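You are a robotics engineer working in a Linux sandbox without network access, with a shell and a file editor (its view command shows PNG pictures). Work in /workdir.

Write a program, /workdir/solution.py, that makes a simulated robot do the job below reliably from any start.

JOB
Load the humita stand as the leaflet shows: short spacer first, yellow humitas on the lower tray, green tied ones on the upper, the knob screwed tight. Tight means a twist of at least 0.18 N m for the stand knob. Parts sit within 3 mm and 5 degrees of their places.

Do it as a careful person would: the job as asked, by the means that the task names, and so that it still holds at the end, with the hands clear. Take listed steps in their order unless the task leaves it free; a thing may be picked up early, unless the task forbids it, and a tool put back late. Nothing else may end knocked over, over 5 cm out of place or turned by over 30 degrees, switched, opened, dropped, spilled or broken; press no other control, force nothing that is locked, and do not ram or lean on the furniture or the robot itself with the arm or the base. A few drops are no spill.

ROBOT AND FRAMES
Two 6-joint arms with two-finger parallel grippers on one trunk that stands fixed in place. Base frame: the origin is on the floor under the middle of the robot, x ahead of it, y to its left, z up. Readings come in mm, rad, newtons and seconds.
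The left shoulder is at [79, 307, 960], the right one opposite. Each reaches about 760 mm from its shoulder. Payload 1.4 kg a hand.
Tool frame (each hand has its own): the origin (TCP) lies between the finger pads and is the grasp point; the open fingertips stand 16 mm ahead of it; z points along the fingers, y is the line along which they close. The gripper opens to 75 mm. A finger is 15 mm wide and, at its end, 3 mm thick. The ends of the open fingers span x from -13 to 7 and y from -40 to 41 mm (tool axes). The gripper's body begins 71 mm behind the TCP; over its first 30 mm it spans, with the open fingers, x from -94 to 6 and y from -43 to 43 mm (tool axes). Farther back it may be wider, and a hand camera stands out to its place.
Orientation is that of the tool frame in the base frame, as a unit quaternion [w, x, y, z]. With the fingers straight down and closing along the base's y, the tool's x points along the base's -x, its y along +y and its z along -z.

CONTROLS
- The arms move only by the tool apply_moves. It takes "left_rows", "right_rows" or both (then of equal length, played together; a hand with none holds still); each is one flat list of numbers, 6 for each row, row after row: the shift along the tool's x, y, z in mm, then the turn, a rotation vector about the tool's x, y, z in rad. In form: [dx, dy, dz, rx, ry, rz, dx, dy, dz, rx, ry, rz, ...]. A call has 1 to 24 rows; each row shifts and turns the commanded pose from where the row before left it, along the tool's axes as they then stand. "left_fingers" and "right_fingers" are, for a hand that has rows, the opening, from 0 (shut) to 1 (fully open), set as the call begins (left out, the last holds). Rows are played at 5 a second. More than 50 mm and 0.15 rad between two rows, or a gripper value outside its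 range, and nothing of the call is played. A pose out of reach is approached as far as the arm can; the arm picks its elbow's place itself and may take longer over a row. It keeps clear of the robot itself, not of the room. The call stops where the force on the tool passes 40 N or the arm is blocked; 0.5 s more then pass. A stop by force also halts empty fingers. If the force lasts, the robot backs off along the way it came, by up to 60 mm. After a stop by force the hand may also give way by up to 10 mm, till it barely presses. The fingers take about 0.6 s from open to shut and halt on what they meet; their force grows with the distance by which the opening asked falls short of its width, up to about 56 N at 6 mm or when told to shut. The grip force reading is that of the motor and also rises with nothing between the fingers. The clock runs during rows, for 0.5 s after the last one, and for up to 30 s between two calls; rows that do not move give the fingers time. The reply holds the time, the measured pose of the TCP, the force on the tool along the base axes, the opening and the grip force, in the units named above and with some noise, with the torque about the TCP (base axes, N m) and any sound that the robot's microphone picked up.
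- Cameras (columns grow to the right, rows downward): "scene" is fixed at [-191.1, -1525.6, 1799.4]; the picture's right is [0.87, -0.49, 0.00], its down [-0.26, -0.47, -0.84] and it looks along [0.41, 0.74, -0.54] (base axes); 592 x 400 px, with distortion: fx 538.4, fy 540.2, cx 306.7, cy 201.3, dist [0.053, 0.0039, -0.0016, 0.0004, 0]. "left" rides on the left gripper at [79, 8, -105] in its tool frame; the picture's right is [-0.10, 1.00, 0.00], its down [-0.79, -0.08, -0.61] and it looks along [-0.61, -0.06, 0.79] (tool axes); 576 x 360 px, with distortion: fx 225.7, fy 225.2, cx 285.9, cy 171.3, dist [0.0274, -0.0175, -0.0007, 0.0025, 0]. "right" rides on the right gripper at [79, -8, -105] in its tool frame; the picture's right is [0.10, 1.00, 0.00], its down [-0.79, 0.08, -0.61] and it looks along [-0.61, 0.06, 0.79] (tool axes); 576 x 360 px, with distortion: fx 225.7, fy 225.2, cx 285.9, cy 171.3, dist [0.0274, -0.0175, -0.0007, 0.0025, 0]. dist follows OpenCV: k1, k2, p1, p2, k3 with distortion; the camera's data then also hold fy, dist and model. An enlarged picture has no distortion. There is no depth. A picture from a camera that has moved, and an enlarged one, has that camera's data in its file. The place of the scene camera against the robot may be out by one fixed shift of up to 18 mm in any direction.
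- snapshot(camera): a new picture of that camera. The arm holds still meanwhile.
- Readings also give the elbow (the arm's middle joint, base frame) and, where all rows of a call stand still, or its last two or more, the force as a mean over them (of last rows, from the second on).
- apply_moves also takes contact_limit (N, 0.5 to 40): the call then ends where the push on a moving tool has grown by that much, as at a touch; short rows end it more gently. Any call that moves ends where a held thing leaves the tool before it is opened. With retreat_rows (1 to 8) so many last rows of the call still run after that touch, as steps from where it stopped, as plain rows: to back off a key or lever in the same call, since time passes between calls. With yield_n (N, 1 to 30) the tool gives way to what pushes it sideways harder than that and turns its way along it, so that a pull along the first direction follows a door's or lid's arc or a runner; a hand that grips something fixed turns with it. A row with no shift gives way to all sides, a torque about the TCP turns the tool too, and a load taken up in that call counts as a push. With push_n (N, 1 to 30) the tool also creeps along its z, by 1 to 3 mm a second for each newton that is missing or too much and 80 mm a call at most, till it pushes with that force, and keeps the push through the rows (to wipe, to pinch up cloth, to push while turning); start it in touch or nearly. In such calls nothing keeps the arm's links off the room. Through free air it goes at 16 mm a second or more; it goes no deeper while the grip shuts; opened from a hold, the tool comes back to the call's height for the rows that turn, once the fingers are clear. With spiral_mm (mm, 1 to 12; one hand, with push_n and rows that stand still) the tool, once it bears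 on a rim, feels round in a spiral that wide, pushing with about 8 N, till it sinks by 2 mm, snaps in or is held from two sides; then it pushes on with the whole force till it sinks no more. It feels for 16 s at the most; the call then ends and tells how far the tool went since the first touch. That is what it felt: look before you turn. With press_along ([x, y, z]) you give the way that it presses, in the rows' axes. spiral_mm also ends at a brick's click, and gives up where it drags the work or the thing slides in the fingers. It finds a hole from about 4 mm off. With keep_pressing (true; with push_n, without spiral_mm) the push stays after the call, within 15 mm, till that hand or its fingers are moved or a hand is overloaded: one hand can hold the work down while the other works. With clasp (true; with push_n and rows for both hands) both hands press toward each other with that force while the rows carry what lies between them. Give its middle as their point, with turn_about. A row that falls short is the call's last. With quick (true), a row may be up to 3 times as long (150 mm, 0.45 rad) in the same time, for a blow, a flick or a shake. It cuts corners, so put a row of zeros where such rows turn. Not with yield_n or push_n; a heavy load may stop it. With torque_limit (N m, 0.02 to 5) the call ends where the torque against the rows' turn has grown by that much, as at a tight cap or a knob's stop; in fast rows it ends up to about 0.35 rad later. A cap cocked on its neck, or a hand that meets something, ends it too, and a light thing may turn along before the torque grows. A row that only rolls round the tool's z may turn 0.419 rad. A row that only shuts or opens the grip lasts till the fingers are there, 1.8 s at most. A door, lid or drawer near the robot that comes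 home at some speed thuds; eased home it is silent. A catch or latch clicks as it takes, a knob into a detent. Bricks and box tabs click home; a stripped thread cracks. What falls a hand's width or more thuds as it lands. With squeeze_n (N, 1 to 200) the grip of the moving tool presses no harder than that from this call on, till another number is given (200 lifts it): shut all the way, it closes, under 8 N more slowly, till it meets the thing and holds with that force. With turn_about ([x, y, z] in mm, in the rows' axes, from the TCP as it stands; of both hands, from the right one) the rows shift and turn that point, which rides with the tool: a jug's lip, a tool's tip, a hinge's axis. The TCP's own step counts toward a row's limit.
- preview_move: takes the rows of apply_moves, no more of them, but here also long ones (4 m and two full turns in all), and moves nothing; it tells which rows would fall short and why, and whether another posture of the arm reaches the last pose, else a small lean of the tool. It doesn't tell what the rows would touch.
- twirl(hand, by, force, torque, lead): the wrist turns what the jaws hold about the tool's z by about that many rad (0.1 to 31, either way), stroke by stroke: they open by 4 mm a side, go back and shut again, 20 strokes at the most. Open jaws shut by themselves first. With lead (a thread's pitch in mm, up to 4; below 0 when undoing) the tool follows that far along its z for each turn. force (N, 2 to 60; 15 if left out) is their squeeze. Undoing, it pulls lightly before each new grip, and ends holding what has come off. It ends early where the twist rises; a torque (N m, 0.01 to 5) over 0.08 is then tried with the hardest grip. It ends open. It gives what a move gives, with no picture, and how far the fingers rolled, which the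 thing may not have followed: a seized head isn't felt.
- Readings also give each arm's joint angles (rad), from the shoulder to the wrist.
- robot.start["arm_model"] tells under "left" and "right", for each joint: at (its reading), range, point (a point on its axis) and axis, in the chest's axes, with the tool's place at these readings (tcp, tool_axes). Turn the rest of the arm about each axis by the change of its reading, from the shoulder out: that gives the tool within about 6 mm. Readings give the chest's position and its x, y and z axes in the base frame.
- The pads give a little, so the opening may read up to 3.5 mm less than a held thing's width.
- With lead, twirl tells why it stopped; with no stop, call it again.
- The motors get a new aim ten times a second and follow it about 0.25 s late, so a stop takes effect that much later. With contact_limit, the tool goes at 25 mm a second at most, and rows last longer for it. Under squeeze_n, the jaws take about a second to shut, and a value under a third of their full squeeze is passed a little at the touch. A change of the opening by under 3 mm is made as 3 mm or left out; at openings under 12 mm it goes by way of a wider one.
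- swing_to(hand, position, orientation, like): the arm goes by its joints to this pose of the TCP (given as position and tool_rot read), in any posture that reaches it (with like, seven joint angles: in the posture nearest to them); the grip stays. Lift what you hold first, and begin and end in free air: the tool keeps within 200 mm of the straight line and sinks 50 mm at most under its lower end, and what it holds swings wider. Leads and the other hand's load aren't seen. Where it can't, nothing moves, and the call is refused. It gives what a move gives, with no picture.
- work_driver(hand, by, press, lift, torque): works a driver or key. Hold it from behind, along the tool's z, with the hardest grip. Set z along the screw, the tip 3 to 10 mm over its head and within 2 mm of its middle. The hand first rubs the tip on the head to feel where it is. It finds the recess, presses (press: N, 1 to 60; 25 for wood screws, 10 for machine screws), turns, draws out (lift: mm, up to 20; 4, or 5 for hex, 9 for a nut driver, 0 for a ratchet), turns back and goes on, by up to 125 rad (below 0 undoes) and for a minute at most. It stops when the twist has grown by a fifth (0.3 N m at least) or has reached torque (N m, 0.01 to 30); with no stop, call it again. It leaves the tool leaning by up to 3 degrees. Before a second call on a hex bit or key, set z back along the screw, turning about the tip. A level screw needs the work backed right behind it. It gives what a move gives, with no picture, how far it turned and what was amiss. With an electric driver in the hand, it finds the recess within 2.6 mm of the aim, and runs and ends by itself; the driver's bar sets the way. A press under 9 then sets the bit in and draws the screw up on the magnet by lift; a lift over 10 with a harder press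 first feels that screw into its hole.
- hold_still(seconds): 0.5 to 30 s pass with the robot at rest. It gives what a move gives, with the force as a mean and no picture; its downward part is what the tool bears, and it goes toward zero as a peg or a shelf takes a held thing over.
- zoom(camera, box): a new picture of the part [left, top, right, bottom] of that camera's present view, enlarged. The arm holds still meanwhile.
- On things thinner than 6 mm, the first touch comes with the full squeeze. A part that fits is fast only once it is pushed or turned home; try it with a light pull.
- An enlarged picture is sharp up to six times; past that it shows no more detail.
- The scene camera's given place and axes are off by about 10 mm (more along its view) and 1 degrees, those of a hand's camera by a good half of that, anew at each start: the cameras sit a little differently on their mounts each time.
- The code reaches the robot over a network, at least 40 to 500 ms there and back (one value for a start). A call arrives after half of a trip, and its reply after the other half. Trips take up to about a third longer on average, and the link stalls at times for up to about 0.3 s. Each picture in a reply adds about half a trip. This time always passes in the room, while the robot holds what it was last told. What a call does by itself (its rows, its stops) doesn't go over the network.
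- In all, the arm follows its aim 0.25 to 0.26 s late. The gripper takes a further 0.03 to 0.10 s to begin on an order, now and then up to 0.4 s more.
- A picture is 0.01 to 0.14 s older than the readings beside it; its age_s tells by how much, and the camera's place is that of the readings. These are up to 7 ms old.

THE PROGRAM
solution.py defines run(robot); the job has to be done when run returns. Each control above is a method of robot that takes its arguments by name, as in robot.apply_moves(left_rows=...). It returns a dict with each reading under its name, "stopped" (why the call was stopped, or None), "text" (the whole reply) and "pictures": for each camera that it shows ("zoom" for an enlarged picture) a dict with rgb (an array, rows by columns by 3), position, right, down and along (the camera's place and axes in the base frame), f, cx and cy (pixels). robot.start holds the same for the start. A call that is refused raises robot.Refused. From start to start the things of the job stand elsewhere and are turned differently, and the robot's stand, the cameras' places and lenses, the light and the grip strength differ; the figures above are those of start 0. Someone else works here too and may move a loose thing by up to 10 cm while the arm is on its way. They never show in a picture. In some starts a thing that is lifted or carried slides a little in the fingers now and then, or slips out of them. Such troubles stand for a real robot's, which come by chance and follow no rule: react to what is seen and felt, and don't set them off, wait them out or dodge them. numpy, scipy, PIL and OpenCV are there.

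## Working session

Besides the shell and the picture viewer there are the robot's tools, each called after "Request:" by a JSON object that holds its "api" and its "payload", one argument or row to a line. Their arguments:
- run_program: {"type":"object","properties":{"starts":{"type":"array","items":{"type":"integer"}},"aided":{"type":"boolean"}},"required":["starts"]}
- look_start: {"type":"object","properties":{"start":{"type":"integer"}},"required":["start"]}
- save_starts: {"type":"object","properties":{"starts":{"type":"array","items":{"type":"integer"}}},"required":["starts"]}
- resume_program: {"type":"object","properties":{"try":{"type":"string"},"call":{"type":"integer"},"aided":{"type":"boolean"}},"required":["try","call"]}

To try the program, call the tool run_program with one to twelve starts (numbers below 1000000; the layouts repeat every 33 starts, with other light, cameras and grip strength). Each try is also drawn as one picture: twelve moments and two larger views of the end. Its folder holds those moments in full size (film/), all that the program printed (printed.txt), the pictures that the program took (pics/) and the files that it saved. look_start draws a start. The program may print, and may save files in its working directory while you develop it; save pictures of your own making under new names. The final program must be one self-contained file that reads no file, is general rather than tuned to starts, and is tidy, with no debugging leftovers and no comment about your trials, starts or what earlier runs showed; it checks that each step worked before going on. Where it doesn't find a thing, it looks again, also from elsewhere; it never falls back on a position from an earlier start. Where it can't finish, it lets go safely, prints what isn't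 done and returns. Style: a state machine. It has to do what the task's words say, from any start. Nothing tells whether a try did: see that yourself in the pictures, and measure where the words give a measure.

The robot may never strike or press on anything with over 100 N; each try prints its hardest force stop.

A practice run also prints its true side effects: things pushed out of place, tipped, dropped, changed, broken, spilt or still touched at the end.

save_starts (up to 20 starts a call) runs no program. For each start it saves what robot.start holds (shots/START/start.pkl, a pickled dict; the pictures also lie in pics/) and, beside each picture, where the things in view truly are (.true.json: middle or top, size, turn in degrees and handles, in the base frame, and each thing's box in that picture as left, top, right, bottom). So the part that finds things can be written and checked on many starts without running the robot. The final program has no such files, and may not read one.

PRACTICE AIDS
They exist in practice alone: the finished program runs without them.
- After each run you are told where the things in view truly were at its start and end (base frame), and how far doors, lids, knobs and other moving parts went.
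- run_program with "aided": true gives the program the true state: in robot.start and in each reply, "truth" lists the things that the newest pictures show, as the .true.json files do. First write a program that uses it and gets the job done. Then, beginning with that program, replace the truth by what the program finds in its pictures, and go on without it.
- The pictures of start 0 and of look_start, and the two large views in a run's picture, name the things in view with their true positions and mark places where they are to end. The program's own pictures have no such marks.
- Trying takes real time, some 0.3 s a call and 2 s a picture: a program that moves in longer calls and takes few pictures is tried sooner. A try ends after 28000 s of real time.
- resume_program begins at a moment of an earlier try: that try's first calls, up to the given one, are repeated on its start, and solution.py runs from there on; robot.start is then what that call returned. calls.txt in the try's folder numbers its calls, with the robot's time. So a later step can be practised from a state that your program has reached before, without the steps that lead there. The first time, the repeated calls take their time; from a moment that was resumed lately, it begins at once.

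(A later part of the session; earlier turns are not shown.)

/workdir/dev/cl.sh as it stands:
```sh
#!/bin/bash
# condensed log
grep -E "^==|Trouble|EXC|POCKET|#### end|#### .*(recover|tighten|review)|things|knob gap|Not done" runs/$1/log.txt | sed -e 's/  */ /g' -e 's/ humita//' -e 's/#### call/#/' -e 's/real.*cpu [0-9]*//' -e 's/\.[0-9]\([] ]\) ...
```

```bash
cd /workdir; cat src/p9*; cat dev/harness.py
```

```text
# ---------------------------------------------------------------- the job

MOST_TROUBLES = 14
MOST_SLIDES = 5
MOST_SQUARINGS = 3
MOST_TRANSFERS = 60


def tolerated(humita):
    """The share of the tolerance that a humita may use up; it grows each time that the humita is laid."""
    return 0.66 + 0.05 * humita.tries if humita.tries < 7 else 2.0


class Job:
    """The state machine: each state is a method that returns the next one, or None at the end."""

    def __init__(self, robot):
        self.robot, self.cell = robot, Cell(robot)
        self.world, self.arms = self.cell.world, self.cell.arms
        self.eyes = Eyes(self.cell)
        self.hands = Hands(self.cell, self.eyes)
        self.plan = None
        self.transfer, self.arrives = None, False       # the transfer under way; whether it ends on the stand
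        self.pocket = None                              # its target in the top tray's frame, for a humita
        self.calibrated = self.reviewed = self.tight = self.done = False
        self.troubles = self.slides = self.transfers = self.searches = 0

    def advance(self, state):
        try:
            return state()
        except Exception as why:
            print('Trouble:', why)
            self.troubles += 1
            return None if state == self.finish else self.recover if self.troubles <= MOST_TROUBLES else self.finish

    def calibrate(self):
        if not self.cell.active:
            self.cell.spread_arms()
        self.calibrated = self.eyes.calibrate()
        if not self.calibrated:
            raise Trouble('the pictures of the trays do not tell how the arms stand')
        return self.survey

    def survey(self):
        """Look over the whole table, and once more from other places if something is not found."""
        views = self.eyes.overviews(OVERVIEW)
        try:
            self.take_stock(views)
        except Unseen:
            self.take_stock(views + self.eyes.overviews(SECOND_OVERVIEW))
        if not self.world.begun:
            self.plan = Plan(self.world, self.arms, choose_spot(self.world, self.arms))
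        return self.choose

    def take_stock(self, views):
        """Find all things, on the stand first; the more searches have been in vain, the less has to show of them."""
        lenience = 0.1 * np.clip(self.searches - 1, 0, 5)
        self.searches += 1
        if self.world.begun:
            self.search_stand(views, lenience)
        self.eyes.take_stock(views, lenience)
        due = self.plan.due() if self.plan and self.world.of('foot') else None
        if due in self.eyes.missing() and due not in HUMITAS:
            self.search_rod(due)
        if self.eyes.missing():
            raise Unseen('cannot find: ' + ', '.join(self.eyes.missing()))
        self.searches = 0

    def search_stand(self, views, lenience):
        """Measure the stand anew, and find what lies loose on it."""
        foot, = self.world.of('foot')
        self.world.things = [t for t in self.world.things if t.on_table or t.fitted]
        self.eyes.follow_stand(views)
        self.eyes.locate_stand(self.cell.nearest_arm(foot.pose[:3, 3]))
        if self.world.top_tray():
            self.eyes.search_top_tray(lenience)
        else:
            self.check_foot()

    def search_rod(self, kind):
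        """A part that is due and nowhere else may have dropped down the rod."""
        foot, = self.world.of('foot')
        part = Thing(kind, Plan(self.world, self.arms, foot.pose).targets(kind)[0])
        self.world.things.append(part)
        try:
            self.check_seat(self.cell.nearest_arm(foot.pose[:3, 3]), part)
        finally:
            if not part.fitted:
                self.world.things.remove(part)

    def choose(self):
        self.transfers += 1
        if self.transfers > MOST_TRANSFERS:
            return self.finish
        if not self.plan.due():
            return self.review if self.tight else self.tighten
        if self.plan.due() in ('long spacer', 'knob') and not self.reviewed:
            return self.review
        if not self.world.loose('foot'):
            self.plan.spot = self.world.of('foot')[0].pose
        self.transfer, self.arrives = self.plan.next()
        if isinstance(self.transfer, Sweep):
            return self.draw_in
        return self.aim if self.arrives and self.transfer.thing.kind != 'foot' else self.fetch

    def draw_in(self):
        self.hands.draw_in(self.transfer.arm, self.transfer.thing)
        return self.survey

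    def aim(self):
        """Refer the target to the stand as the arm that is to bring the thing sees it."""
        _, arm, thing, _, target = self.transfer
        if thing.kind in HUMITAS:
            self.pocket = inv(level(self.world.top_tray().pose)) @ target
        else:
            self.eyes.locate_rod(arm)
            self.transfer = self.transfer._replace(target=self.world.of('foot')[0].pose @ inv(self.plan.spot) @ target)
        return self.fetch

    def fetch(self):
        """Take the thing. If it sits in the hand so that the arm can't get it to its target, it is set aside."""
        _, arm, thing, grasp, target = self.transfer
        arm.failures.append(level(thing.pose) @ grasp)
        self.hands.take(arm, thing, grasp)
        if thing.kind != 'foot':
            self.hands.lift(arm)
        if thing.kind in HUMITAS and not arm.reaches(shift(z=[4, 10]) @ target @ thing.grasp):
            self.transfer, self.arrives = self.plan.aside(thing), False
            if not self.transfer:
                raise Trouble('no place to put the %s down' % thing.kind)
        return self.deliver

    def deliver(self):
        _, arm, thing, _, target = self.transfer
        if not self.arrives:
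            self.hands.put(arm, target)
        elif thing.kind == 'foot':
            self.hands.slide(arm, target)
        elif thing.kind in HUMITAS:
            self.hands.lay(arm, self.pocket)
        elif thing.kind == 'knob':
            self.hands.start_knob(arm, target)
        else:
            self.hands.thread(arm, target)
        return self.check

    def check(self):
        """See whether the thing has ended where it was to go."""
        _, arm, thing, *_ = self.transfer
        arm.failures.pop()
        if not self.arrives:
            self.eyes.locate(arm, thing)
        elif thing.kind == 'foot':
            self.eyes.locate_stand(arm)
            self.slides += 1
            self.check_foot()
        elif thing.kind in HUMITAS:
            self.check_humita(arm, thing)
        elif not self.check_seat(arm, thing):
            raise Trouble('the %s is not on its seat' % thing.kind)
        return self.choose

    def check_foot(self):
        """The foot is well placed if the job can be done from where it stands about as well as was planned."""
        foot, = self.world.of('foot')
        miss = inv(self.plan.spot) @ foot.pose
        foot.fitted = True
        if max(norm(miss[:2, 3]) / 4, abs(wrap(yaw_of(miss), np.pi / 2)) / deg(5)) > 1:
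            here, planned = (rehearse(self.world, self.arms, spot, 130) for spot in (foot.pose, self.plan.spot))
            foot.fitted = here < planned + 2 * self.slides or self.slides >= MOST_SLIDES

    def check_seat(self, arm, part):
        """A part counts as fitted only if it shows on the rod."""
        part.fitted = True
        try:
            seated = self.eyes.is_seated(arm, part)
        finally:
            part.fitted = False
        part.fitted = seated
        return seated

    def check_humita(self, arm, humita):
        """A humita that is not well within the tolerance stays loose, and will be laid again."""
        self.reviewed = False
        share = self.eyes.misplacement(arm, humita)
        humita.tries += 1
        humita.fitted = share < tolerated(humita)

    def tighten(self):
        tray = self.world.top_tray()
        arm, *strokes = knob_strokes(self.world, self.arms, upright(*tray.xy, TABLE + STEPS[-1][1]))
        knob, = self.world.of('knob')
        if not self.check_seat(arm, knob):
            raise Trouble('the knob is not on the rod')
        gap = knob.pose[2, 3] - tray.pose[2, 3] - tray.height
        self.hands.screw(arm, upright(*knob.xy, knob.pose[2, 3] - gap), *strokes, gap)
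        if self.eyes.knob_gap(arm) > 3:
            raise Trouble('the knob is tight but not down')
        self.tight = True
        return self.review

    def review(self):
        """See whether the humitas on the top tray have kept their places."""
        for humita in self.world.of(HUMITAS[self.plan.due() != 'long spacer']):
            if self.eyes.misplacement(self.cell.nearest_arm(humita.pose[:3, 3]), humita) > tolerated(humita) + 0.15:
                humita.fitted = False
                return self.choose
        self.done = self.tight
        return self.finish if self.done else self.square_tray

    def square_tray(self):
        """A tray has some play on the rod; it is turned to the middle of that, where its pockets belong."""
        (foot,), tray = self.world.of('foot'), self.world.top_tray()
        hold = best_grasp(self.world, self.arms, tray)
        if hold and tray.tries < MOST_SQUARINGS:
            arm, grasp = hold
            if self.plan.due() == 'long spacer' and not tray.tries:
                self.eyes.locate_rod(arm)
            self.eyes.locate_stand(arm)
            if abs(wrap(yaw_of(foot.pose) - yaw_of(tray.pose), np.pi / 2)) > deg(0.9):
                tray.tries += 1
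                self.hands.turn_tray(arm, tray, grasp, yaw_of(foot.pose))
                return self.square_tray
        self.reviewed = True
        return self.choose

    def resting_places(self, thing):
        """Where a held thing can be put down after a trouble: where it came from, or at a free place."""
        if thing.on_table:
            yield level(thing.pose)
        transfer = self.plan.aside(thing)
        if transfer:
            yield transfer.target

    def free_hand(self):
        arm = self.cell.active
        if arm:
            self.hands.withdraw(arm, self.resting_places(arm.held))

    def recover(self):
        """Get the hand free, and look at everything anew."""
        self.free_hand()
        return self.survey if self.calibrated else self.calibrate

    def finish(self):
        if not self.done:
            left = [kind for kind, _ in STEPS[self.plan.step() if self.plan else 0:]]
            print('Not done:', ', '.join(left + ['tightening the knob'] * (not self.tight)) or 'the last look')
            self.free_hand()
        self.cell.park()
        return None


def run(robot):
    job = Job(robot)
    state = job.calibrate
    while state:
        state = job.advance(state)


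# ======== practice harness
import pickle,time,traceback,io,os,glob,zlib
np.set_printoptions(precision=1,suppress=True,linewidth=200)
NAMES={'steamer stand foot':'foot','steamer tray':'tray','short spacer':'short spacer','long spacer':'long spacer','stand knob':'knob','cheese humita':'yellow humita','sweet humita':'green humita','cheese humita board':'board','sweet humita board':'board'}
class Spy:
    def __init__(s,robot): s.r=robot; s.n=0; s.start=robot.start; s.Refused=robot.Refused; s.clock=0; s.truth=None; s.last=None
    def __getattr__(s,name):
        f=getattr(s.r,name)
        def call(**k):
            s.n+=1
            rep=f(**k); s.last=rep
            s.clock=rep.get('clock',s.clock)
            if rep.get('truth'): s.truth=rep['truth']
            odd={a:b for a,b in rep.items() if not a.startswith(('left_','right_','chest','stops so','stopped in')) and 'joints allow' not in a and a not in('clock','text','pictures','truth') and b}
            if odd: print('   [%d %s]'%(s.n,name),odd)
            return rep
        return call
class Pk(pickle.Pickler):
    def persistent_id(s,o):
        if isinstance(o,Spy): return ('robot',)
        if isinstance(o,type) and globals().get(o.__name__) is o and o.__module__==__name__: return ('class',o.__name__)
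        if isinstance(o,dict) and 'steel' in o and 'covered' in o: return ('empty',)
        if isinstance(o,dict) and 'text' in o and 'pictures' in o: return ('value',{k:v for k,v in o.items() if k!='pictures'})
        if isinstance(o,np.ndarray) and o.ndim==3 and o.dtype==np.uint8: return ('jpg',cv2.imencode('.jpg',o,[1,97])[1].tobytes())
class Un(pickle.Unpickler):
    def persistent_load(s,p):
        if p[0]=='jpg': return cv2.imdecode(np.frombuffer(p[1],'u1'),1)
        return s.robot if p[0]=='robot' else globals()[p[1]] if p[0]=='class' else {} if p[0]=='empty' else p[1]
def restore(path,robot=None):
    u=Un(open(path,'rb')); u.robot=robot; return u.load()
def show(t,arrives):
    T=t.target@t.grasp
    print('== %s%s %s tilt %.0f cost %.1f from'%('' if arrives else 'aside ',t.thing.kind,t.arm.side,np.degrees(lean(t.grasp)),t.cost),t.thing.pose[:3,3],'to',t.target[:3,3],'yaw %.0f'%np.degrees(yaw_of(t.target)))
class _VL:
    def append(s,d):
        with open('views.pkl','ab') as f: pickle.dump([d],f)
VLOG=_VL()
LIMIT=7500
_init=View.__init__
def _logged(s,picture,arm=None):
    _init(s,picture,arm)
    if arm:
        import sys
        who=[];f=sys._getframe(1)
        while f and len(who)<5:
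            if not f.f_code.co_name.startswith(('<','photograph','run','drive')): who.append(f.f_code.co_name)
            f=f.f_back
        h=arm.held
        VLOG.append(dict(n=arm.robot.n,who=who,jpg=cv2.imencode('.jpg',s.rgb,[1,97])[1].tobytes(),f=s.f,centre=s.centre,given=s.given,side=arm.side,q=s.q,play=s.play,width=s.width,cal=arm.cal.x,colour=arm.table_colour,
            held=h and (h.kind,h.grasp.copy()),things=[(t.kind,t.pose.copy(),t.fitted) for t in JOB.world.things],truth=arm.robot.truth))
View.__init__=_logged
_print=print
LOGF=[]
def print(*a,**k):
    line=' '.join(('%.2f'%x if isinstance(x,(float,np.floating)) else str(x)) for x in a)
    if not LOGF: LOGF.append(open('log.txt','w'))
    LOGF[0].write(line+'\n'); LOGF[0].flush()
def D(a): return np.degrees(a)
def tline(*keys):
    return ' | '.join('%s %s %g %s'%(t['name'].split()[0][:3]+t['name'].split()[-1][:2],','.join('%g'%c for c in t['centre']),t['yaw'],t.get('tilt') or '') for t in JOB.robot.truth or [] if NAMES.get(t['name']) in keys)
def around(cls,name):
    def deco(f):
        old=getattr(cls,name)
        def new(*a,**k): return f(lambda:old(*a,**k),*a,**k)
        new.__name__=name; setattr(cls,name,new)
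    return deco
def dpose(A,B):
    if B is None: return 'NONE'
    X=inv(A)@B; return '%s %s'%(X[:3,3],D(turn_of(X)))
@around(Job,'fetch')
def _(go,s): show(s.transfer,s.arrives); return go()
@around(Job,'draw_in')
def _(go,s):
    t=s.transfer; print('== sweep',t.thing.kind,t.arm.side,t.thing.xy,'to',t.target[:2,3],len(t.path)); return go()
@around(Job,'take_stock')
def _(go,s,views):
    try: return go()
    finally: print('  things',' '.join('%s%s(%.0f,%.0f)'%(t.kind[:2],'*'*int(t.fitted),*t.xy) for t in s.world.things),'missing',s.eyes.missing(),'spot',s.plan and s.plan.spot[:2,3])
@around(Eyes,'calibrate')
def _(go,s):
    r=go(); c=s.calibrator; print('  cal',r,[c.count(a) for a in s.cell.arms],c.sightings and float(np.median(np.abs(c.solve())))); return r
LAST={}
_measure=measure
def measure(*a,**k):
    r=_measure(*a,**k); LAST['bo']=r[1]; return r
_fit=fit_outline
def fit_outline(*a,**k):
    r=_fit(*a,**k); LAST['fit']=r[1:]; return r
_ft=find_tray
def find_tray(*a,**k):
    r=_ft(*a,**k); LAST['n']=r[1]; return r
_me=match_edges
def match_edges(views,T,*a,**k):
    r=_me(views,T,*a,**k); print('  edges',JOB.robot.n,dpose(T,r[0]),float(r[1])); return r
@around(Eyes,'remeasure')
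def _(go,s,arm,t,*a):
    r=go(); print('  meas',arm.robot.n,dpose(t.pose,r),LAST['n'] if t.kind=='tray' else float(LAST['bo'])); return r
@around(Eyes,'inspect')
def _(go,s,arm):
    g=arm.held.grasp; LAST.clear(); go(); print('  inhand',arm.robot.n,dpose(inv(g),inv(arm.held.grasp)) if arm.held.grasp is not g else 'NONE',LAST.get('n',''),np.array(LAST.get('fit',[]))*100,'w',arm.width,'tilt',[t.get('tilt') for t in arm.robot.truth or [] if NAMES.get(t['name'])==arm.held.kind and t.get('tilt')])
@around(Eyes,'sight_top_tray')
def _(go,s,arm):
    t=s.world.top_tray(); T=t.pose; r=go(); print('  tray',arm.robot.n,dpose(T,t.pose if r else None),LAST['n'],'z %.1f tilt %.1f'%(t.pose[2,3]-TABLE,D(tilt_of(t.pose)))); return r
@around(Eyes,'misplacement')
def _(go,s,arm,h):
    r=go(); X=min(inv(s.world.top_tray().pose@POCKETS)@h.pose,key=lambda X:norm(X[:2,3])); print('  POCKET',X[:2,3],float(D(wrap(yaw_of(X),np.pi))),'share',float(r)); return r
@around(Arm,'anchor')
def _(go,s):
    T,was,t=s.tool,s.anchored,s.clock; go()
    if was and s.miss(T)>1: print('  anchor moved',s.robot.n,(s.tool-T)[:3,3],'dt',s.clock-t)
@around(Eyes,'knob_gap')
def _(go,s,arm):
    r=go(); print('  knob gap',float(r),LAST.get('fit'),tline('knob','tray','foot')); return r
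@around(Arm,'settle')
def _(go,s,T,*a,**k):
    r=go()
    if not r: print('  unsettled',s.robot.n,apply(s.tool,k.get('point',(0,0,0)))-apply(T,k.get('point',(0,0,0))),D(turn_of(s.tool@inv(T))),'q',np.round(s.q,2).tolist(),'lag',s.lag*1000)
    return r
@around(Arm,'send')
def _(go,s,c,*a,**k):
    r=go()
    if r and 'torque' not in r: print('  send stop',s.robot.n,r[:50],'q',np.round(s.q,2).tolist(),'c',np.round(np.reshape(c,(-1,6))[-1:],2).tolist())
    return r
@around(Hands,'take')
def _(go,s,arm,t,g,*a):
    go(); print('  gripped',arm.robot.n,arm.width,arm.reply[arm.side+'_finger_force'],dpose(inv(g),inv(t.grasp)))
@around(Hands,'sink')
def _(go,s,arm,seat,z,slack):
    r=go(); now=arm.tool@inv(arm.held.grasp); print('  sink',arm.robot.n,r,round(z-TABLE),now[:3,3]-(*seat[:2,3],z),D(turn_of(now@inv(seat)))); return r
@around(Hands,'roll')
def _(go,s,arm,centre,grasp,a,b,*x,**k):
    r=go()
    if b<a and (a-b>deg(13) or arm.moment[2]>0.15 or r): print('  roll',arm.robot.n,round(D(a-b)),(arm.tool@inv(grasp)-centre)[:3,3],'Mz',float(arm.moment[2]),'w',arm.width,r or '')
    return r
@around(Screwing,'note')
def _(go,s,*a):
    go()
    if s.seated: print('  seated %.2f of %.2f now +%.0f free %.2f'%(s.seated/6.283,s.way/6.283,D(s.turned-s.seated),np.median(s.free)),float(a[1]),s.tight)
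@around(Hands,'rub')
def _(go,s,arm,seat,a):
    go(); print('  rubbed',((arm.tool@inv(arm.held.grasp))[:3,3]-(*seat[:2,3],TABLE)))
@around(Hands,'let_go')
def _(go,s,arm,at,rise):
    now=arm.tool@inv(arm.held.grasp); t=s.world.top_tray()
    if arm.held.kind in HUMITAS and at[2,3]>TABLE+20: print('  release',dpose(t.pose@JOB.pocket,now))
    go()
def _traced(name):
    old=getattr(Job,name)
    def new(s):
        try: return old(s)
        except Trouble: raise
        except Exception: print('EXC',traceback.format_exc()[-900:]); raise
    new.__name__=name; setattr(Job,name,new)
for _n in 'calibrate survey draw_in choose aim fetch deliver check tighten review square_tray recover finish'.split(): _traced(_n)
def resync(job,robot):
    for arm in job.arms:
        try: arm.read(robot.start)
        except Exception as e: pass
        arm.anchored=False
def drive(robot,resume=None,first=None,stop=None):
    global JOB
    t0=time.time()
    spy=Spy(robot)
    if resume:
        d=restore(glob.glob('/workdir/runs/'+resume)[0],spy); JOB=d['job']; spy.n=d['n']; spy.start=d['start']; spy.first=robot.start; upgrade(JOB); state=getattr(JOB,d['state'])
    else:
        JOB=Job(spy); state=JOB.calibrate
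    job=JOB
    try:
        if first: state=first(job) 
        while state:
            if state.__name__ not in('aim','fetch','check'): Pk(open('ck_%04d.pkl'%spy.n,'wb')).dump(dict(job=job,n=spy.n,state=state.__name__,start={'pictures':{k:{a:b for a,b in v.items() if a!='rgb'} for k,v in spy.start['pictures'].items()}}))
            if state.__name__ not in('aim','fetch','deliver','check'): print('#### call %d t=%.0f real %.0f cpu %.0f %s'%(spy.n,spy.clock,time.time()-t0,time.process_time(),state.__name__))
            if stop and stop(job,state) or time.time()-t0>LIMIT: break
            state=job.advance(state) if hasattr(job,'advance') else state()
        Pk(open('end_%04d.pkl'%spy.n,'wb')).dump(dict(job=job,n=spy.n,state='choose',start={'pictures':{k:{a:b for a,b in v.items() if a!='rgb'} for k,v in spy.start['pictures'].items()}}))
    except Exception:
        print(traceback.format_exc()[-900:])
    finally:
        print('#### end call %d t=%.0f real %.0f done %s troubles %d'%(spy.n,spy.clock,time.time()-t0,job.done,job.troubles))
@around(Hands,'turn_tray')
def _(go,s,arm,tray,g,yaw):
    print('== square',arm.side,'tilt %.0f'%D(lean(g)),'miss',float(D(wrap(yaw-yaw_of(tray.pose),np.pi/2))),tline('foot','tray')); go()
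def upgrade(job):
    job.__dict__.setdefault('reviewed',False)
    for a in job.arms: a.__dict__.setdefault('failures',[np.eye(4)])
    for t in job.world.things: t.__dict__.setdefault('tries',t.__dict__.get('layings',0))
```

```bash
cd /workdir; dev/cl.sh 034_start90 150
```

```text
 things bo(499,133) bo(499,-348) tr(719,223) tr(704,-383) fo(708,-140) ye(514,366) ye(454,197) ye(493,95) ye(486,17) gr(479,-154) gr(507,-497) gr(478,
== aside green right tilt 10 cost 1 from [ 479 -153 743] to [ 470. -570. 740.] yaw -15
== aside short spacer right tilt 40 cost 0 from [ 546 -110 739] to [470. -75. 740.] yaw 15
== foot right tilt 55 cost 0 from [ 708 -140 739] to [ 594. -120. 740.] yaw -25
== short spacer right tilt 40 cost 0 from [465 -75 740] to [ 592 -114 754. ] yaw 6
== aside yellow right tilt 20 cost 1 from [485 17 746] to [ 470. -660. 740.] yaw -30
== aside knob left tilt 40 cost 0 from [615 29 739] to [470. 15. 746.] yaw 0
== tray right tilt 45 cost 0 from [ 704 -383 740] to [ 591 -115 776. ] yaw 66
== yellow right tilt 50 cost 1 from [454 196 745] to [ 661 -145 780] yaw 66
 POCKET [-0 -2] 1.39 share 0.78
== yellow right tilt 55 cost 2 from [ 662 -146 776] to [ 660 -144 779] yaw 66
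 POCKET [ 0 -0] 0.13 share 0.20
== yellow left tilt 50 cost 0 from [493 94 746] to [620 -47 778] yaw 156
 POCKET [ 1 -0] 0.38 share 0.48
== yellow right tilt 20 cost 0 from [ 470 -661 740] to [ 561 -182 779] yaw -25
 POCKET [-0 -0] 0.16 share 0.25
== aside yellow left tilt 10 cost 0 from [514 366 739] to [500. 105. 746.] yaw -150
== yellow right tilt 35 cost 0 from [502 102 746] to [529 -81 779] yaw -114
 POCKET [ 0 -2] 0.48 share 0.79
== yellow right tilt 20 cost 0 from [529 -80 780] to [531 -80 780] yaw -115
 POCKET [-0 -1] 0.72 share 0.53
# 497 t=869  review
 POCKET [-0 -0] 0.14 share 0.36
 POCKET [ 0 -0] -0.01 share 0.03
 POCKET [ 1. -0] 0.06 share 0.47
 POCKET [-1 0] 0.35 share 0.40
== square right tilt 50 miss 1.13 stefo 607,-112,813 156 | stetr 731,227,755 -86 | stetr 608,-112,791 -24 
== long spacer left tilt 55 cost 2 from [686 22 739] to [ 595 -115 806. ] yaw 5
== aside tray left tilt 50 cost 3 from [719 222 740] to [680. 345. 740.] yaw 0
== tray left tilt 55 cost 2 from [679 345 740. ] to [ 595 -115 842. ] yaw -25
== green right tilt 55 cost 2 from [ 507. -497 745] to [ 662. -145 845] yaw -115
Trouble: the right arm was stopped: stopped in row 6 (right hand): the force on the tool passed its limit at 40 N (the readings are from after the sto
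# 637 t=1116  recover
 things bo(499,133) bo(499,-348) tr*(598,-113) tr*(598,-113) fo*(598,-113) ye*(530,-80) ye*(665,-144) ye*(628,-45) ye*(565,-180) lo*(598,-113) sh*(598
== green right tilt 55 cost 2 from [ 497 -385 745] to [ 665 -143 845] yaw 66
Trouble: a pose is out of reach
# 694 t=1210  recover
 things bo(499,133) bo(499,-348) tr*(598,-113) tr*(598,-113) fo*(598,-113) ye*(530,-80) ye*(665,-144) ye*(628,-45) ye*(565,-180) lo*(598,-113) sh*(598
== green right tilt 55 cost 2 from [ 477 -312 745] to [ 665 -143 845] yaw 66
Trouble: a pose is out of reach
# 750 t=1304  recover
 things bo(499,133) bo(499,-348) tr*(595,-113) tr*(595,-113) fo*(595,-113) ye*(528,-81) ye*(663,-145) ye*(626,-45) ye*(563,-180) lo*(595,-113) sh*(595
== green right tilt 55 cost 4 from [ 507 -497 745] to [ 663 -143 846] yaw -114
Trouble: a pose is out of reach
# 807 t=1397  recover
 things bo(499,133) bo(499,-348) tr*(598,-113) tr*(598,-113) fo*(598,-113) ye*(530,-80) ye*(665,-144) ye*(628,-45) ye*(565,-180) lo*(598,-113) sh*(598
== green right tilt 55 cost 4 from [ 499 -387 745] to [ 665 -143 846] yaw 66
Trouble: a pose is out of reach
# 863 t=1489  recover
 things bo(499,133) bo(499,-348) tr*(598,-113) tr*(598,-113) fo*(598,-113) ye*(530,-80) ye*(665,-144) ye*(628,-45) ye*(565,-180) lo*(598,-113) sh*(598
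== green right tilt 55 cost 4 from [ 481 -314 745] to [ 665 -143 846] yaw 66
Trouble: the right arm was stopped: stopped in row 8 (right hand): the force on the tool passed its limit at 40 N (the readings are from after the sto
# 925 t=1593  recover
 things bo(499,133) bo(499,-348) tr*(595,-113) tr*(595,-113) fo*(595,-113) ye*(527,-81) ye*(662,-145) ye*(625,-45) ye*(562,-180) lo*(595,-113) sh*(595
== green right tilt 55 cost 5 from [ 509 -499 745] to [ 663. -143 846] yaw -114
Trouble: a pose is out of reach
# 985 t=1689  recover
 things bo(499,133) bo(499,-348) tr*(595,-114) tr*(595,-113) fo*(595,-114) ye*(527,-81) ye*(662,-145) ye*(625,-45) ye*(562,-180) lo*(595,-114) sh*(595
== green right tilt 55 cost 5 from [ 502 -389. 745] to [ 662 -143 846. ] yaw 66
Trouble: the right arm was stopped: stopped in row 10 (right hand): the force on the tool passed its limit at 40 N (the readings are from after the st
# 1042 t=1783  recover
 things bo(499,133) bo(499,-348) tr*(598,-113) tr*(598,-113) fo*(598,-113) ye*(530,-80) ye*(666,-144) ye*(629,-45) ye*(566,-180) lo*(598,-113) sh*(598
== aside green right tilt 5 cost 2 from [ 484 -315 745] to [ 500. -300. 746.] yaw 0
== green right tilt 55 cost 2 from [ 502 -298 746] to [ 666 -143. 846] yaw 66
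Trouble: a pose is out of reach
# 1118 t=1904  recover
 things bo(499,133) bo(499,-348) tr*(595,-114) tr*(595,-114) fo*(595,-114) ye*(528,-81) ye*(663,-145) ye*(626,-46) ye*(563,-181) lo*(595,-114) sh*(595
== green right tilt 55 cost 4 from [ 507 -297 745] to [ 663 -143 846] yaw 66
Trouble: the right arm was stopped: stopped in row 9 (right hand): the force on the tool passed its limit at 40 N (the readings are from after the sto
# 1176 t=2002  recover
 things bo(499,133) bo(499,-348) tr*(598,-113) tr*(598,-113) fo*(598,-113) ye*(531,-80) ye*(666,-144) ye*(629,-45) ye*(566,-180) lo*(598,-113) sh*(598
== aside green right tilt 10 cost 2 from [ 503 -389 746] to [ 500. -390. 746.] yaw -15
Trouble: the green is not in the hand
# 1231 t=2092  recover
 things bo(499,133) bo(499,-348) tr*(593,-114) tr*(593,-114) fo*(593,-114) ye*(525,-82) ye*(661,-146) ye*(624,-46) ye*(560,-181) lo*(593,-114) sh*(593
== green right tilt 55 cost 5 from [ 510 -298 745] to [ 661 -144 845] yaw 66
 POCKET [-2 2] 0.20 share 1.08
== green right tilt 60 cost 2 from [ 658 -145 844] to [ 661 -144 847. ] yaw 66
 POCKET [ 6 -8. ] -3.39 share 3.36
== green right tilt 60 cost 2 from [ 670 -141 844] to [ 660 -144 846] yaw 67
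 POCKET [-0 1] -1.50 share 0.62
== green right tilt 50 cost 1 from [ 474 -571 740. ] to [624 -47. 845] yaw 156
 POCKET [ 4 -0] 0.85 share 1.63
== green left tilt 55 cost 1 from [625 -43. 846] to [629 -45 847] yaw 154
 POCKET [0 1. ] 0.39 share 0.37
== green right tilt 20 cost 0 from [ 513. -502 744] to [ 563 -182 845] yaw 156
 POCKET [0 1] -0.56 share 0.50
== green right tilt 25 cost 0 from [ 503 -389 746. ] to [527 -83 844] yaw 66
Trouble: the green is not in the hand
# 1482 t=2471  recover
 things bo(499,133) bo(499,-348) tr*(594,-115) tr*(594,-115) fo*(594,-115) ye*(526,-83) ye*(661,-147) ye*(624,-47) ye*(561,-182) lo*(594,-115) sh*(594
== green right tilt 40 cost 0 from [ 503 -388 746] to [525 -84 845] yaw 66
 POCKET [0 0] 1.05 share 0.21
# 1541 t=2562  review
 POCKET [ 2 -3] -4.50 share 1.48
== green left tilt 55 cost 1 from [627. -41 846] to [628 -45 846] yaw 156
 POCKET [ 3 -1] 0.85 share 1.29
== green left tilt 55 cost 1 from [623 -44 845] to [625 -47 845] yaw 155
 POCKET [-0. -0] 0.31 share 0.06
# 1595 t=2638  review
 POCKET [-0. -0] 0.30 share 0.06
 POCKET [-1 0] 0.75 share 0.55
 POCKET [0 1] -0.46 share 0.51
 POCKET [0 0] 1.04 share 0.21
== knob right tilt 35 cost 0 from [470 15. 746. ] to [ 600 -116 872. ] yaw -10
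Trouble: the hand does not get to the knob
# 1629 t=2692  recover
 things bo(499,133) bo(499,-348) tr*(595,-114) tr*(596,-114) fo*(595,-114) ye*(528,-82) ye*(663,-146) ye*(626,-46) ye*(563,-181) lo*(595,-114) sh*(595
== knob right tilt 35 cost 0 from [470 16. 746] to [ 592 -114 872. ] yaw 5
 knob gap inf (np.float64(0.19117647058823528), np.float64(0.9714285714285714)) stefo 607,-112,813 156 | stetr 607,-112,857 -115 | stetr 608,-112,791 
Trouble: the knob is not on its seat
# 1699 t=2807  recover
 things bo(499,133) bo(499,-348) tr*(597,-114) tr*(597,-114) fo*(597,-114) ye*(530,-82) ye*(665,-146) ye*(628,-46) ye*(565,-181) lo*(597,-114) sh*(597
== knob right tilt 30 cost 2 from [558 -97 845] to [ 592 -114 872. ] yaw 50
Trouble: the knob is not in the hand
Not done: knob, tightening the knob
#### end call 1771 t=2928 real 4761 done False troubles 15
```

```bash
cd /workdir; grep -n "" runs/034_start90/log.txt | sed -n '/== green right tilt 55 cost 2 from \[ *507/,/== green right tilt 55 cost 2 from \[ *477/p' | cut -c1-260 | head -70; echo ......; grep -n "" runs/034_start90/log.txt | sed -n '/== knob right/,$p' | cut -c1-230 | head -90
```

```text
......
674:== knob right tilt 35 cost 0.0 from [470.6  15.  746. ] to [ 600.5 -116.6  872. ] yaw -10
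675:  meas 1619 [ 1.5  2.7 -0.1] [0.1 0.  0. ] 0.94
676:  anchor moved 1621 [-0.8  0.1 -0.6] dt 1.00
677:  meas 1622 [-3.8 -2.8 -0. ] [0. 0. 0.] 0.84
678:  unsettled 1629 [-3.2 -2.5 -3.9] [-1.   1.  -0.3] q [0.69, 0.79, 1.64, 0.03, 0.09, 0.17] lag [ -2.9  27.4 -12.9  10.4 -10.7   4.3]
679:Trouble: the hand does not get to the knob
680:#### call 1629 t=2692 real 4436 cpu 111 recover
681:#### call 1631 t=2696 real 4439 cpu 111 survey
682:  tray 1659 [-3.7  0.7 -1.7] [-0.1  0.1 -0.1] 73 z 102.1 tilt 0.4
683:  tray 1661 [-1.2 -0.1  1.3] [ 0.1 -0.2  0. ] 77 z 103.4 tilt 0.2
684:  tray 1663 [ 0.1  0.  -0.1] [ 0. -0. -0.] 78 z 103.3 tilt 0.2
685:  tray 1665 [-0.7 -0.8 -0.3] [0.1 0.1 0.1] 82 z 103.0 tilt 0.1
686:  things bo(499,133) bo(499,-348) tr*(595,-114) tr*(596,-114) fo*(595,-114) ye*(528,-82) ye*(663,-146) ye*(626,-46) ye*(563,-181) lo*(595,-114) sh*(595,-114) gr*(627,-47) gr*(662,-147) gr*(565,-181) gr*(528,-84) kn(471,16) mis
687:#### call 1665 t=2746 real 4501 cpu 113 choose
688:  edges 1669 [-2.8 -1.6  0.5] [ 0.  0. -0.] 0.44
689:== knob right tilt 35 cost 0.1 from [470.7  16.  746.1] to [ 592.2 -114.8  872. ] yaw 5
690:  meas 1671 [ 0.5  2.3 -0.2] [ 0.   0.1 -0. ] 0.91
691:  meas 1674 [-0.3 -2.5 -0.2] [-0.1  0.2 -0. ] 0.95
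692:  gripped 1677 34.60 26.70 [-0.   0.   1.4] [ 0.1  0.  -0.1]
693:  inhand 1679 NONE  [] w 34.60 tilt []
694:  inhand 1682 NONE  [] w 34.60 tilt [1]
695:  sink 1686 True 138 [1.  2.1 4.9] [ 0.7 -0.5  0.4]
696:  roll 1687 84 [3.4 1.8 4.4] Mz 0.08 w 34.60 
697:  tray 1692 [ 1.5  0.3 -0.4] [ 0.  -0.1 -0. ] 69 z 102.5 tilt 0.1
698:  tray 1695 [ 0.9  1.8 -1.1] [-0.1  0.1 -0. ] 68 z 101.5 tilt 0.2
699:  tray 1698 [ 0.  -1.2  1.4] [ 0.1 -0.1 -0. ] 66 z 102.8 tilt 0.0
700:  knob gap inf (np.float64(0.19117647058823528), np.float64(0.9714285714285714)) stefo 607,-112,813 156  | stetr 607,-112,857 -115  | stetr 608,-112,791 -24  | stakn 576,-94,867 -103 128
701:Trouble: the knob is not on its seat
702:#### call 1699 t=2807 real 4592 cpu 114 recover
703:#### call 1701 t=2812 real 4595 cpu 114 survey
704:  tray 1729 [ 0.6  0.6 -1.8] [-0.3  0.2 -0. ] 66 z 101.0 tilt 0.4
705:  tray 1731 [0.3 0.4 2.1] [ 0.2 -0.2 -0. ] 71 z 103.1 tilt 0.2
706:  tray 1733 [-0.5  0.   0.3] [-0.   0.   0.1] 70 z 103.3 tilt 0.2
707:  tray 1735 [ 1.5  0.7 -1.3] [ 0.1  0.1 -0. ] 71 z 102.0 tilt 0.2
708:  things bo(499,133) bo(499,-348) tr*(597,-114) tr*(597,-114) fo*(597,-114) ye*(530,-82) ye*(665,-146) ye*(628,-46) ye*(565,-181) lo*(597,-114) sh*(597,-114) gr*(629,-47) gr*(664,-147) gr*(567,-181) gr*(529,-84) kn(563,-97) mi
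709:#### call 1735 t=2861 real 4650 cpu 116 choose
710:  edges 1739 [-4.  -2.2  0.9] [ 0.  0. -0.] 0.43
711:== knob right tilt 30 cost 2.3 from [558.4 -97.6 845.4] to [ 592.7 -114.6  872. ] yaw 50
712:  tray 1741 [2.3 1.3 0. ] [ 0.  -0.1 -0. ] 74 z 102.1 tilt 0.1
713:  meas 1742 [ 2.4  3.1 -0.1] [ 2.  -0.8 -0. ] 0.68
714:  tray 1745 [0.5 1.7 0.4] [-0.  0. -0.] 62 z 102.5 tilt 0.2
715:  gripped 1751 30.00 26.50 [-1.2  0.8 -5.4] [ 0.2 -0.  -0.2]
716:  inhand 1753 NONE  [] w 30.00 tilt [131]
717:  inhand 1756 NONE  [] w 29.20 tilt [131]
718:  sink 1760 False 138 [1.7 1.4 6.9] [ 0.6 -0.9 -0.1]
719:  sink 1765 False 138 [1.4 1.  8. ] [ 0.3 -0.9 -0. ]
720:   [1766 apply_moves] {'stopped': 'stopped in row 1 (right hand): the held thing left the tool; the commanded pose is now the measured one', 'heard': 'thud'}
721:  send stop 1766 stopped in row 1 (right hand): the held thing left q [0.3, 0.95, 0.78, 0.87, -0.2, -0.32] c [[0.3, 0.96, 0.66, 0.95, -0.21, -0.33]]
722:Trouble: the knob is not in the hand
723:#### call 1768 t=2920 real 4753 cpu 117 finish
724:Not done: knob, tightening the knob
725:#### end call 1771 t=2928 real 4761 done False troubles 15
```

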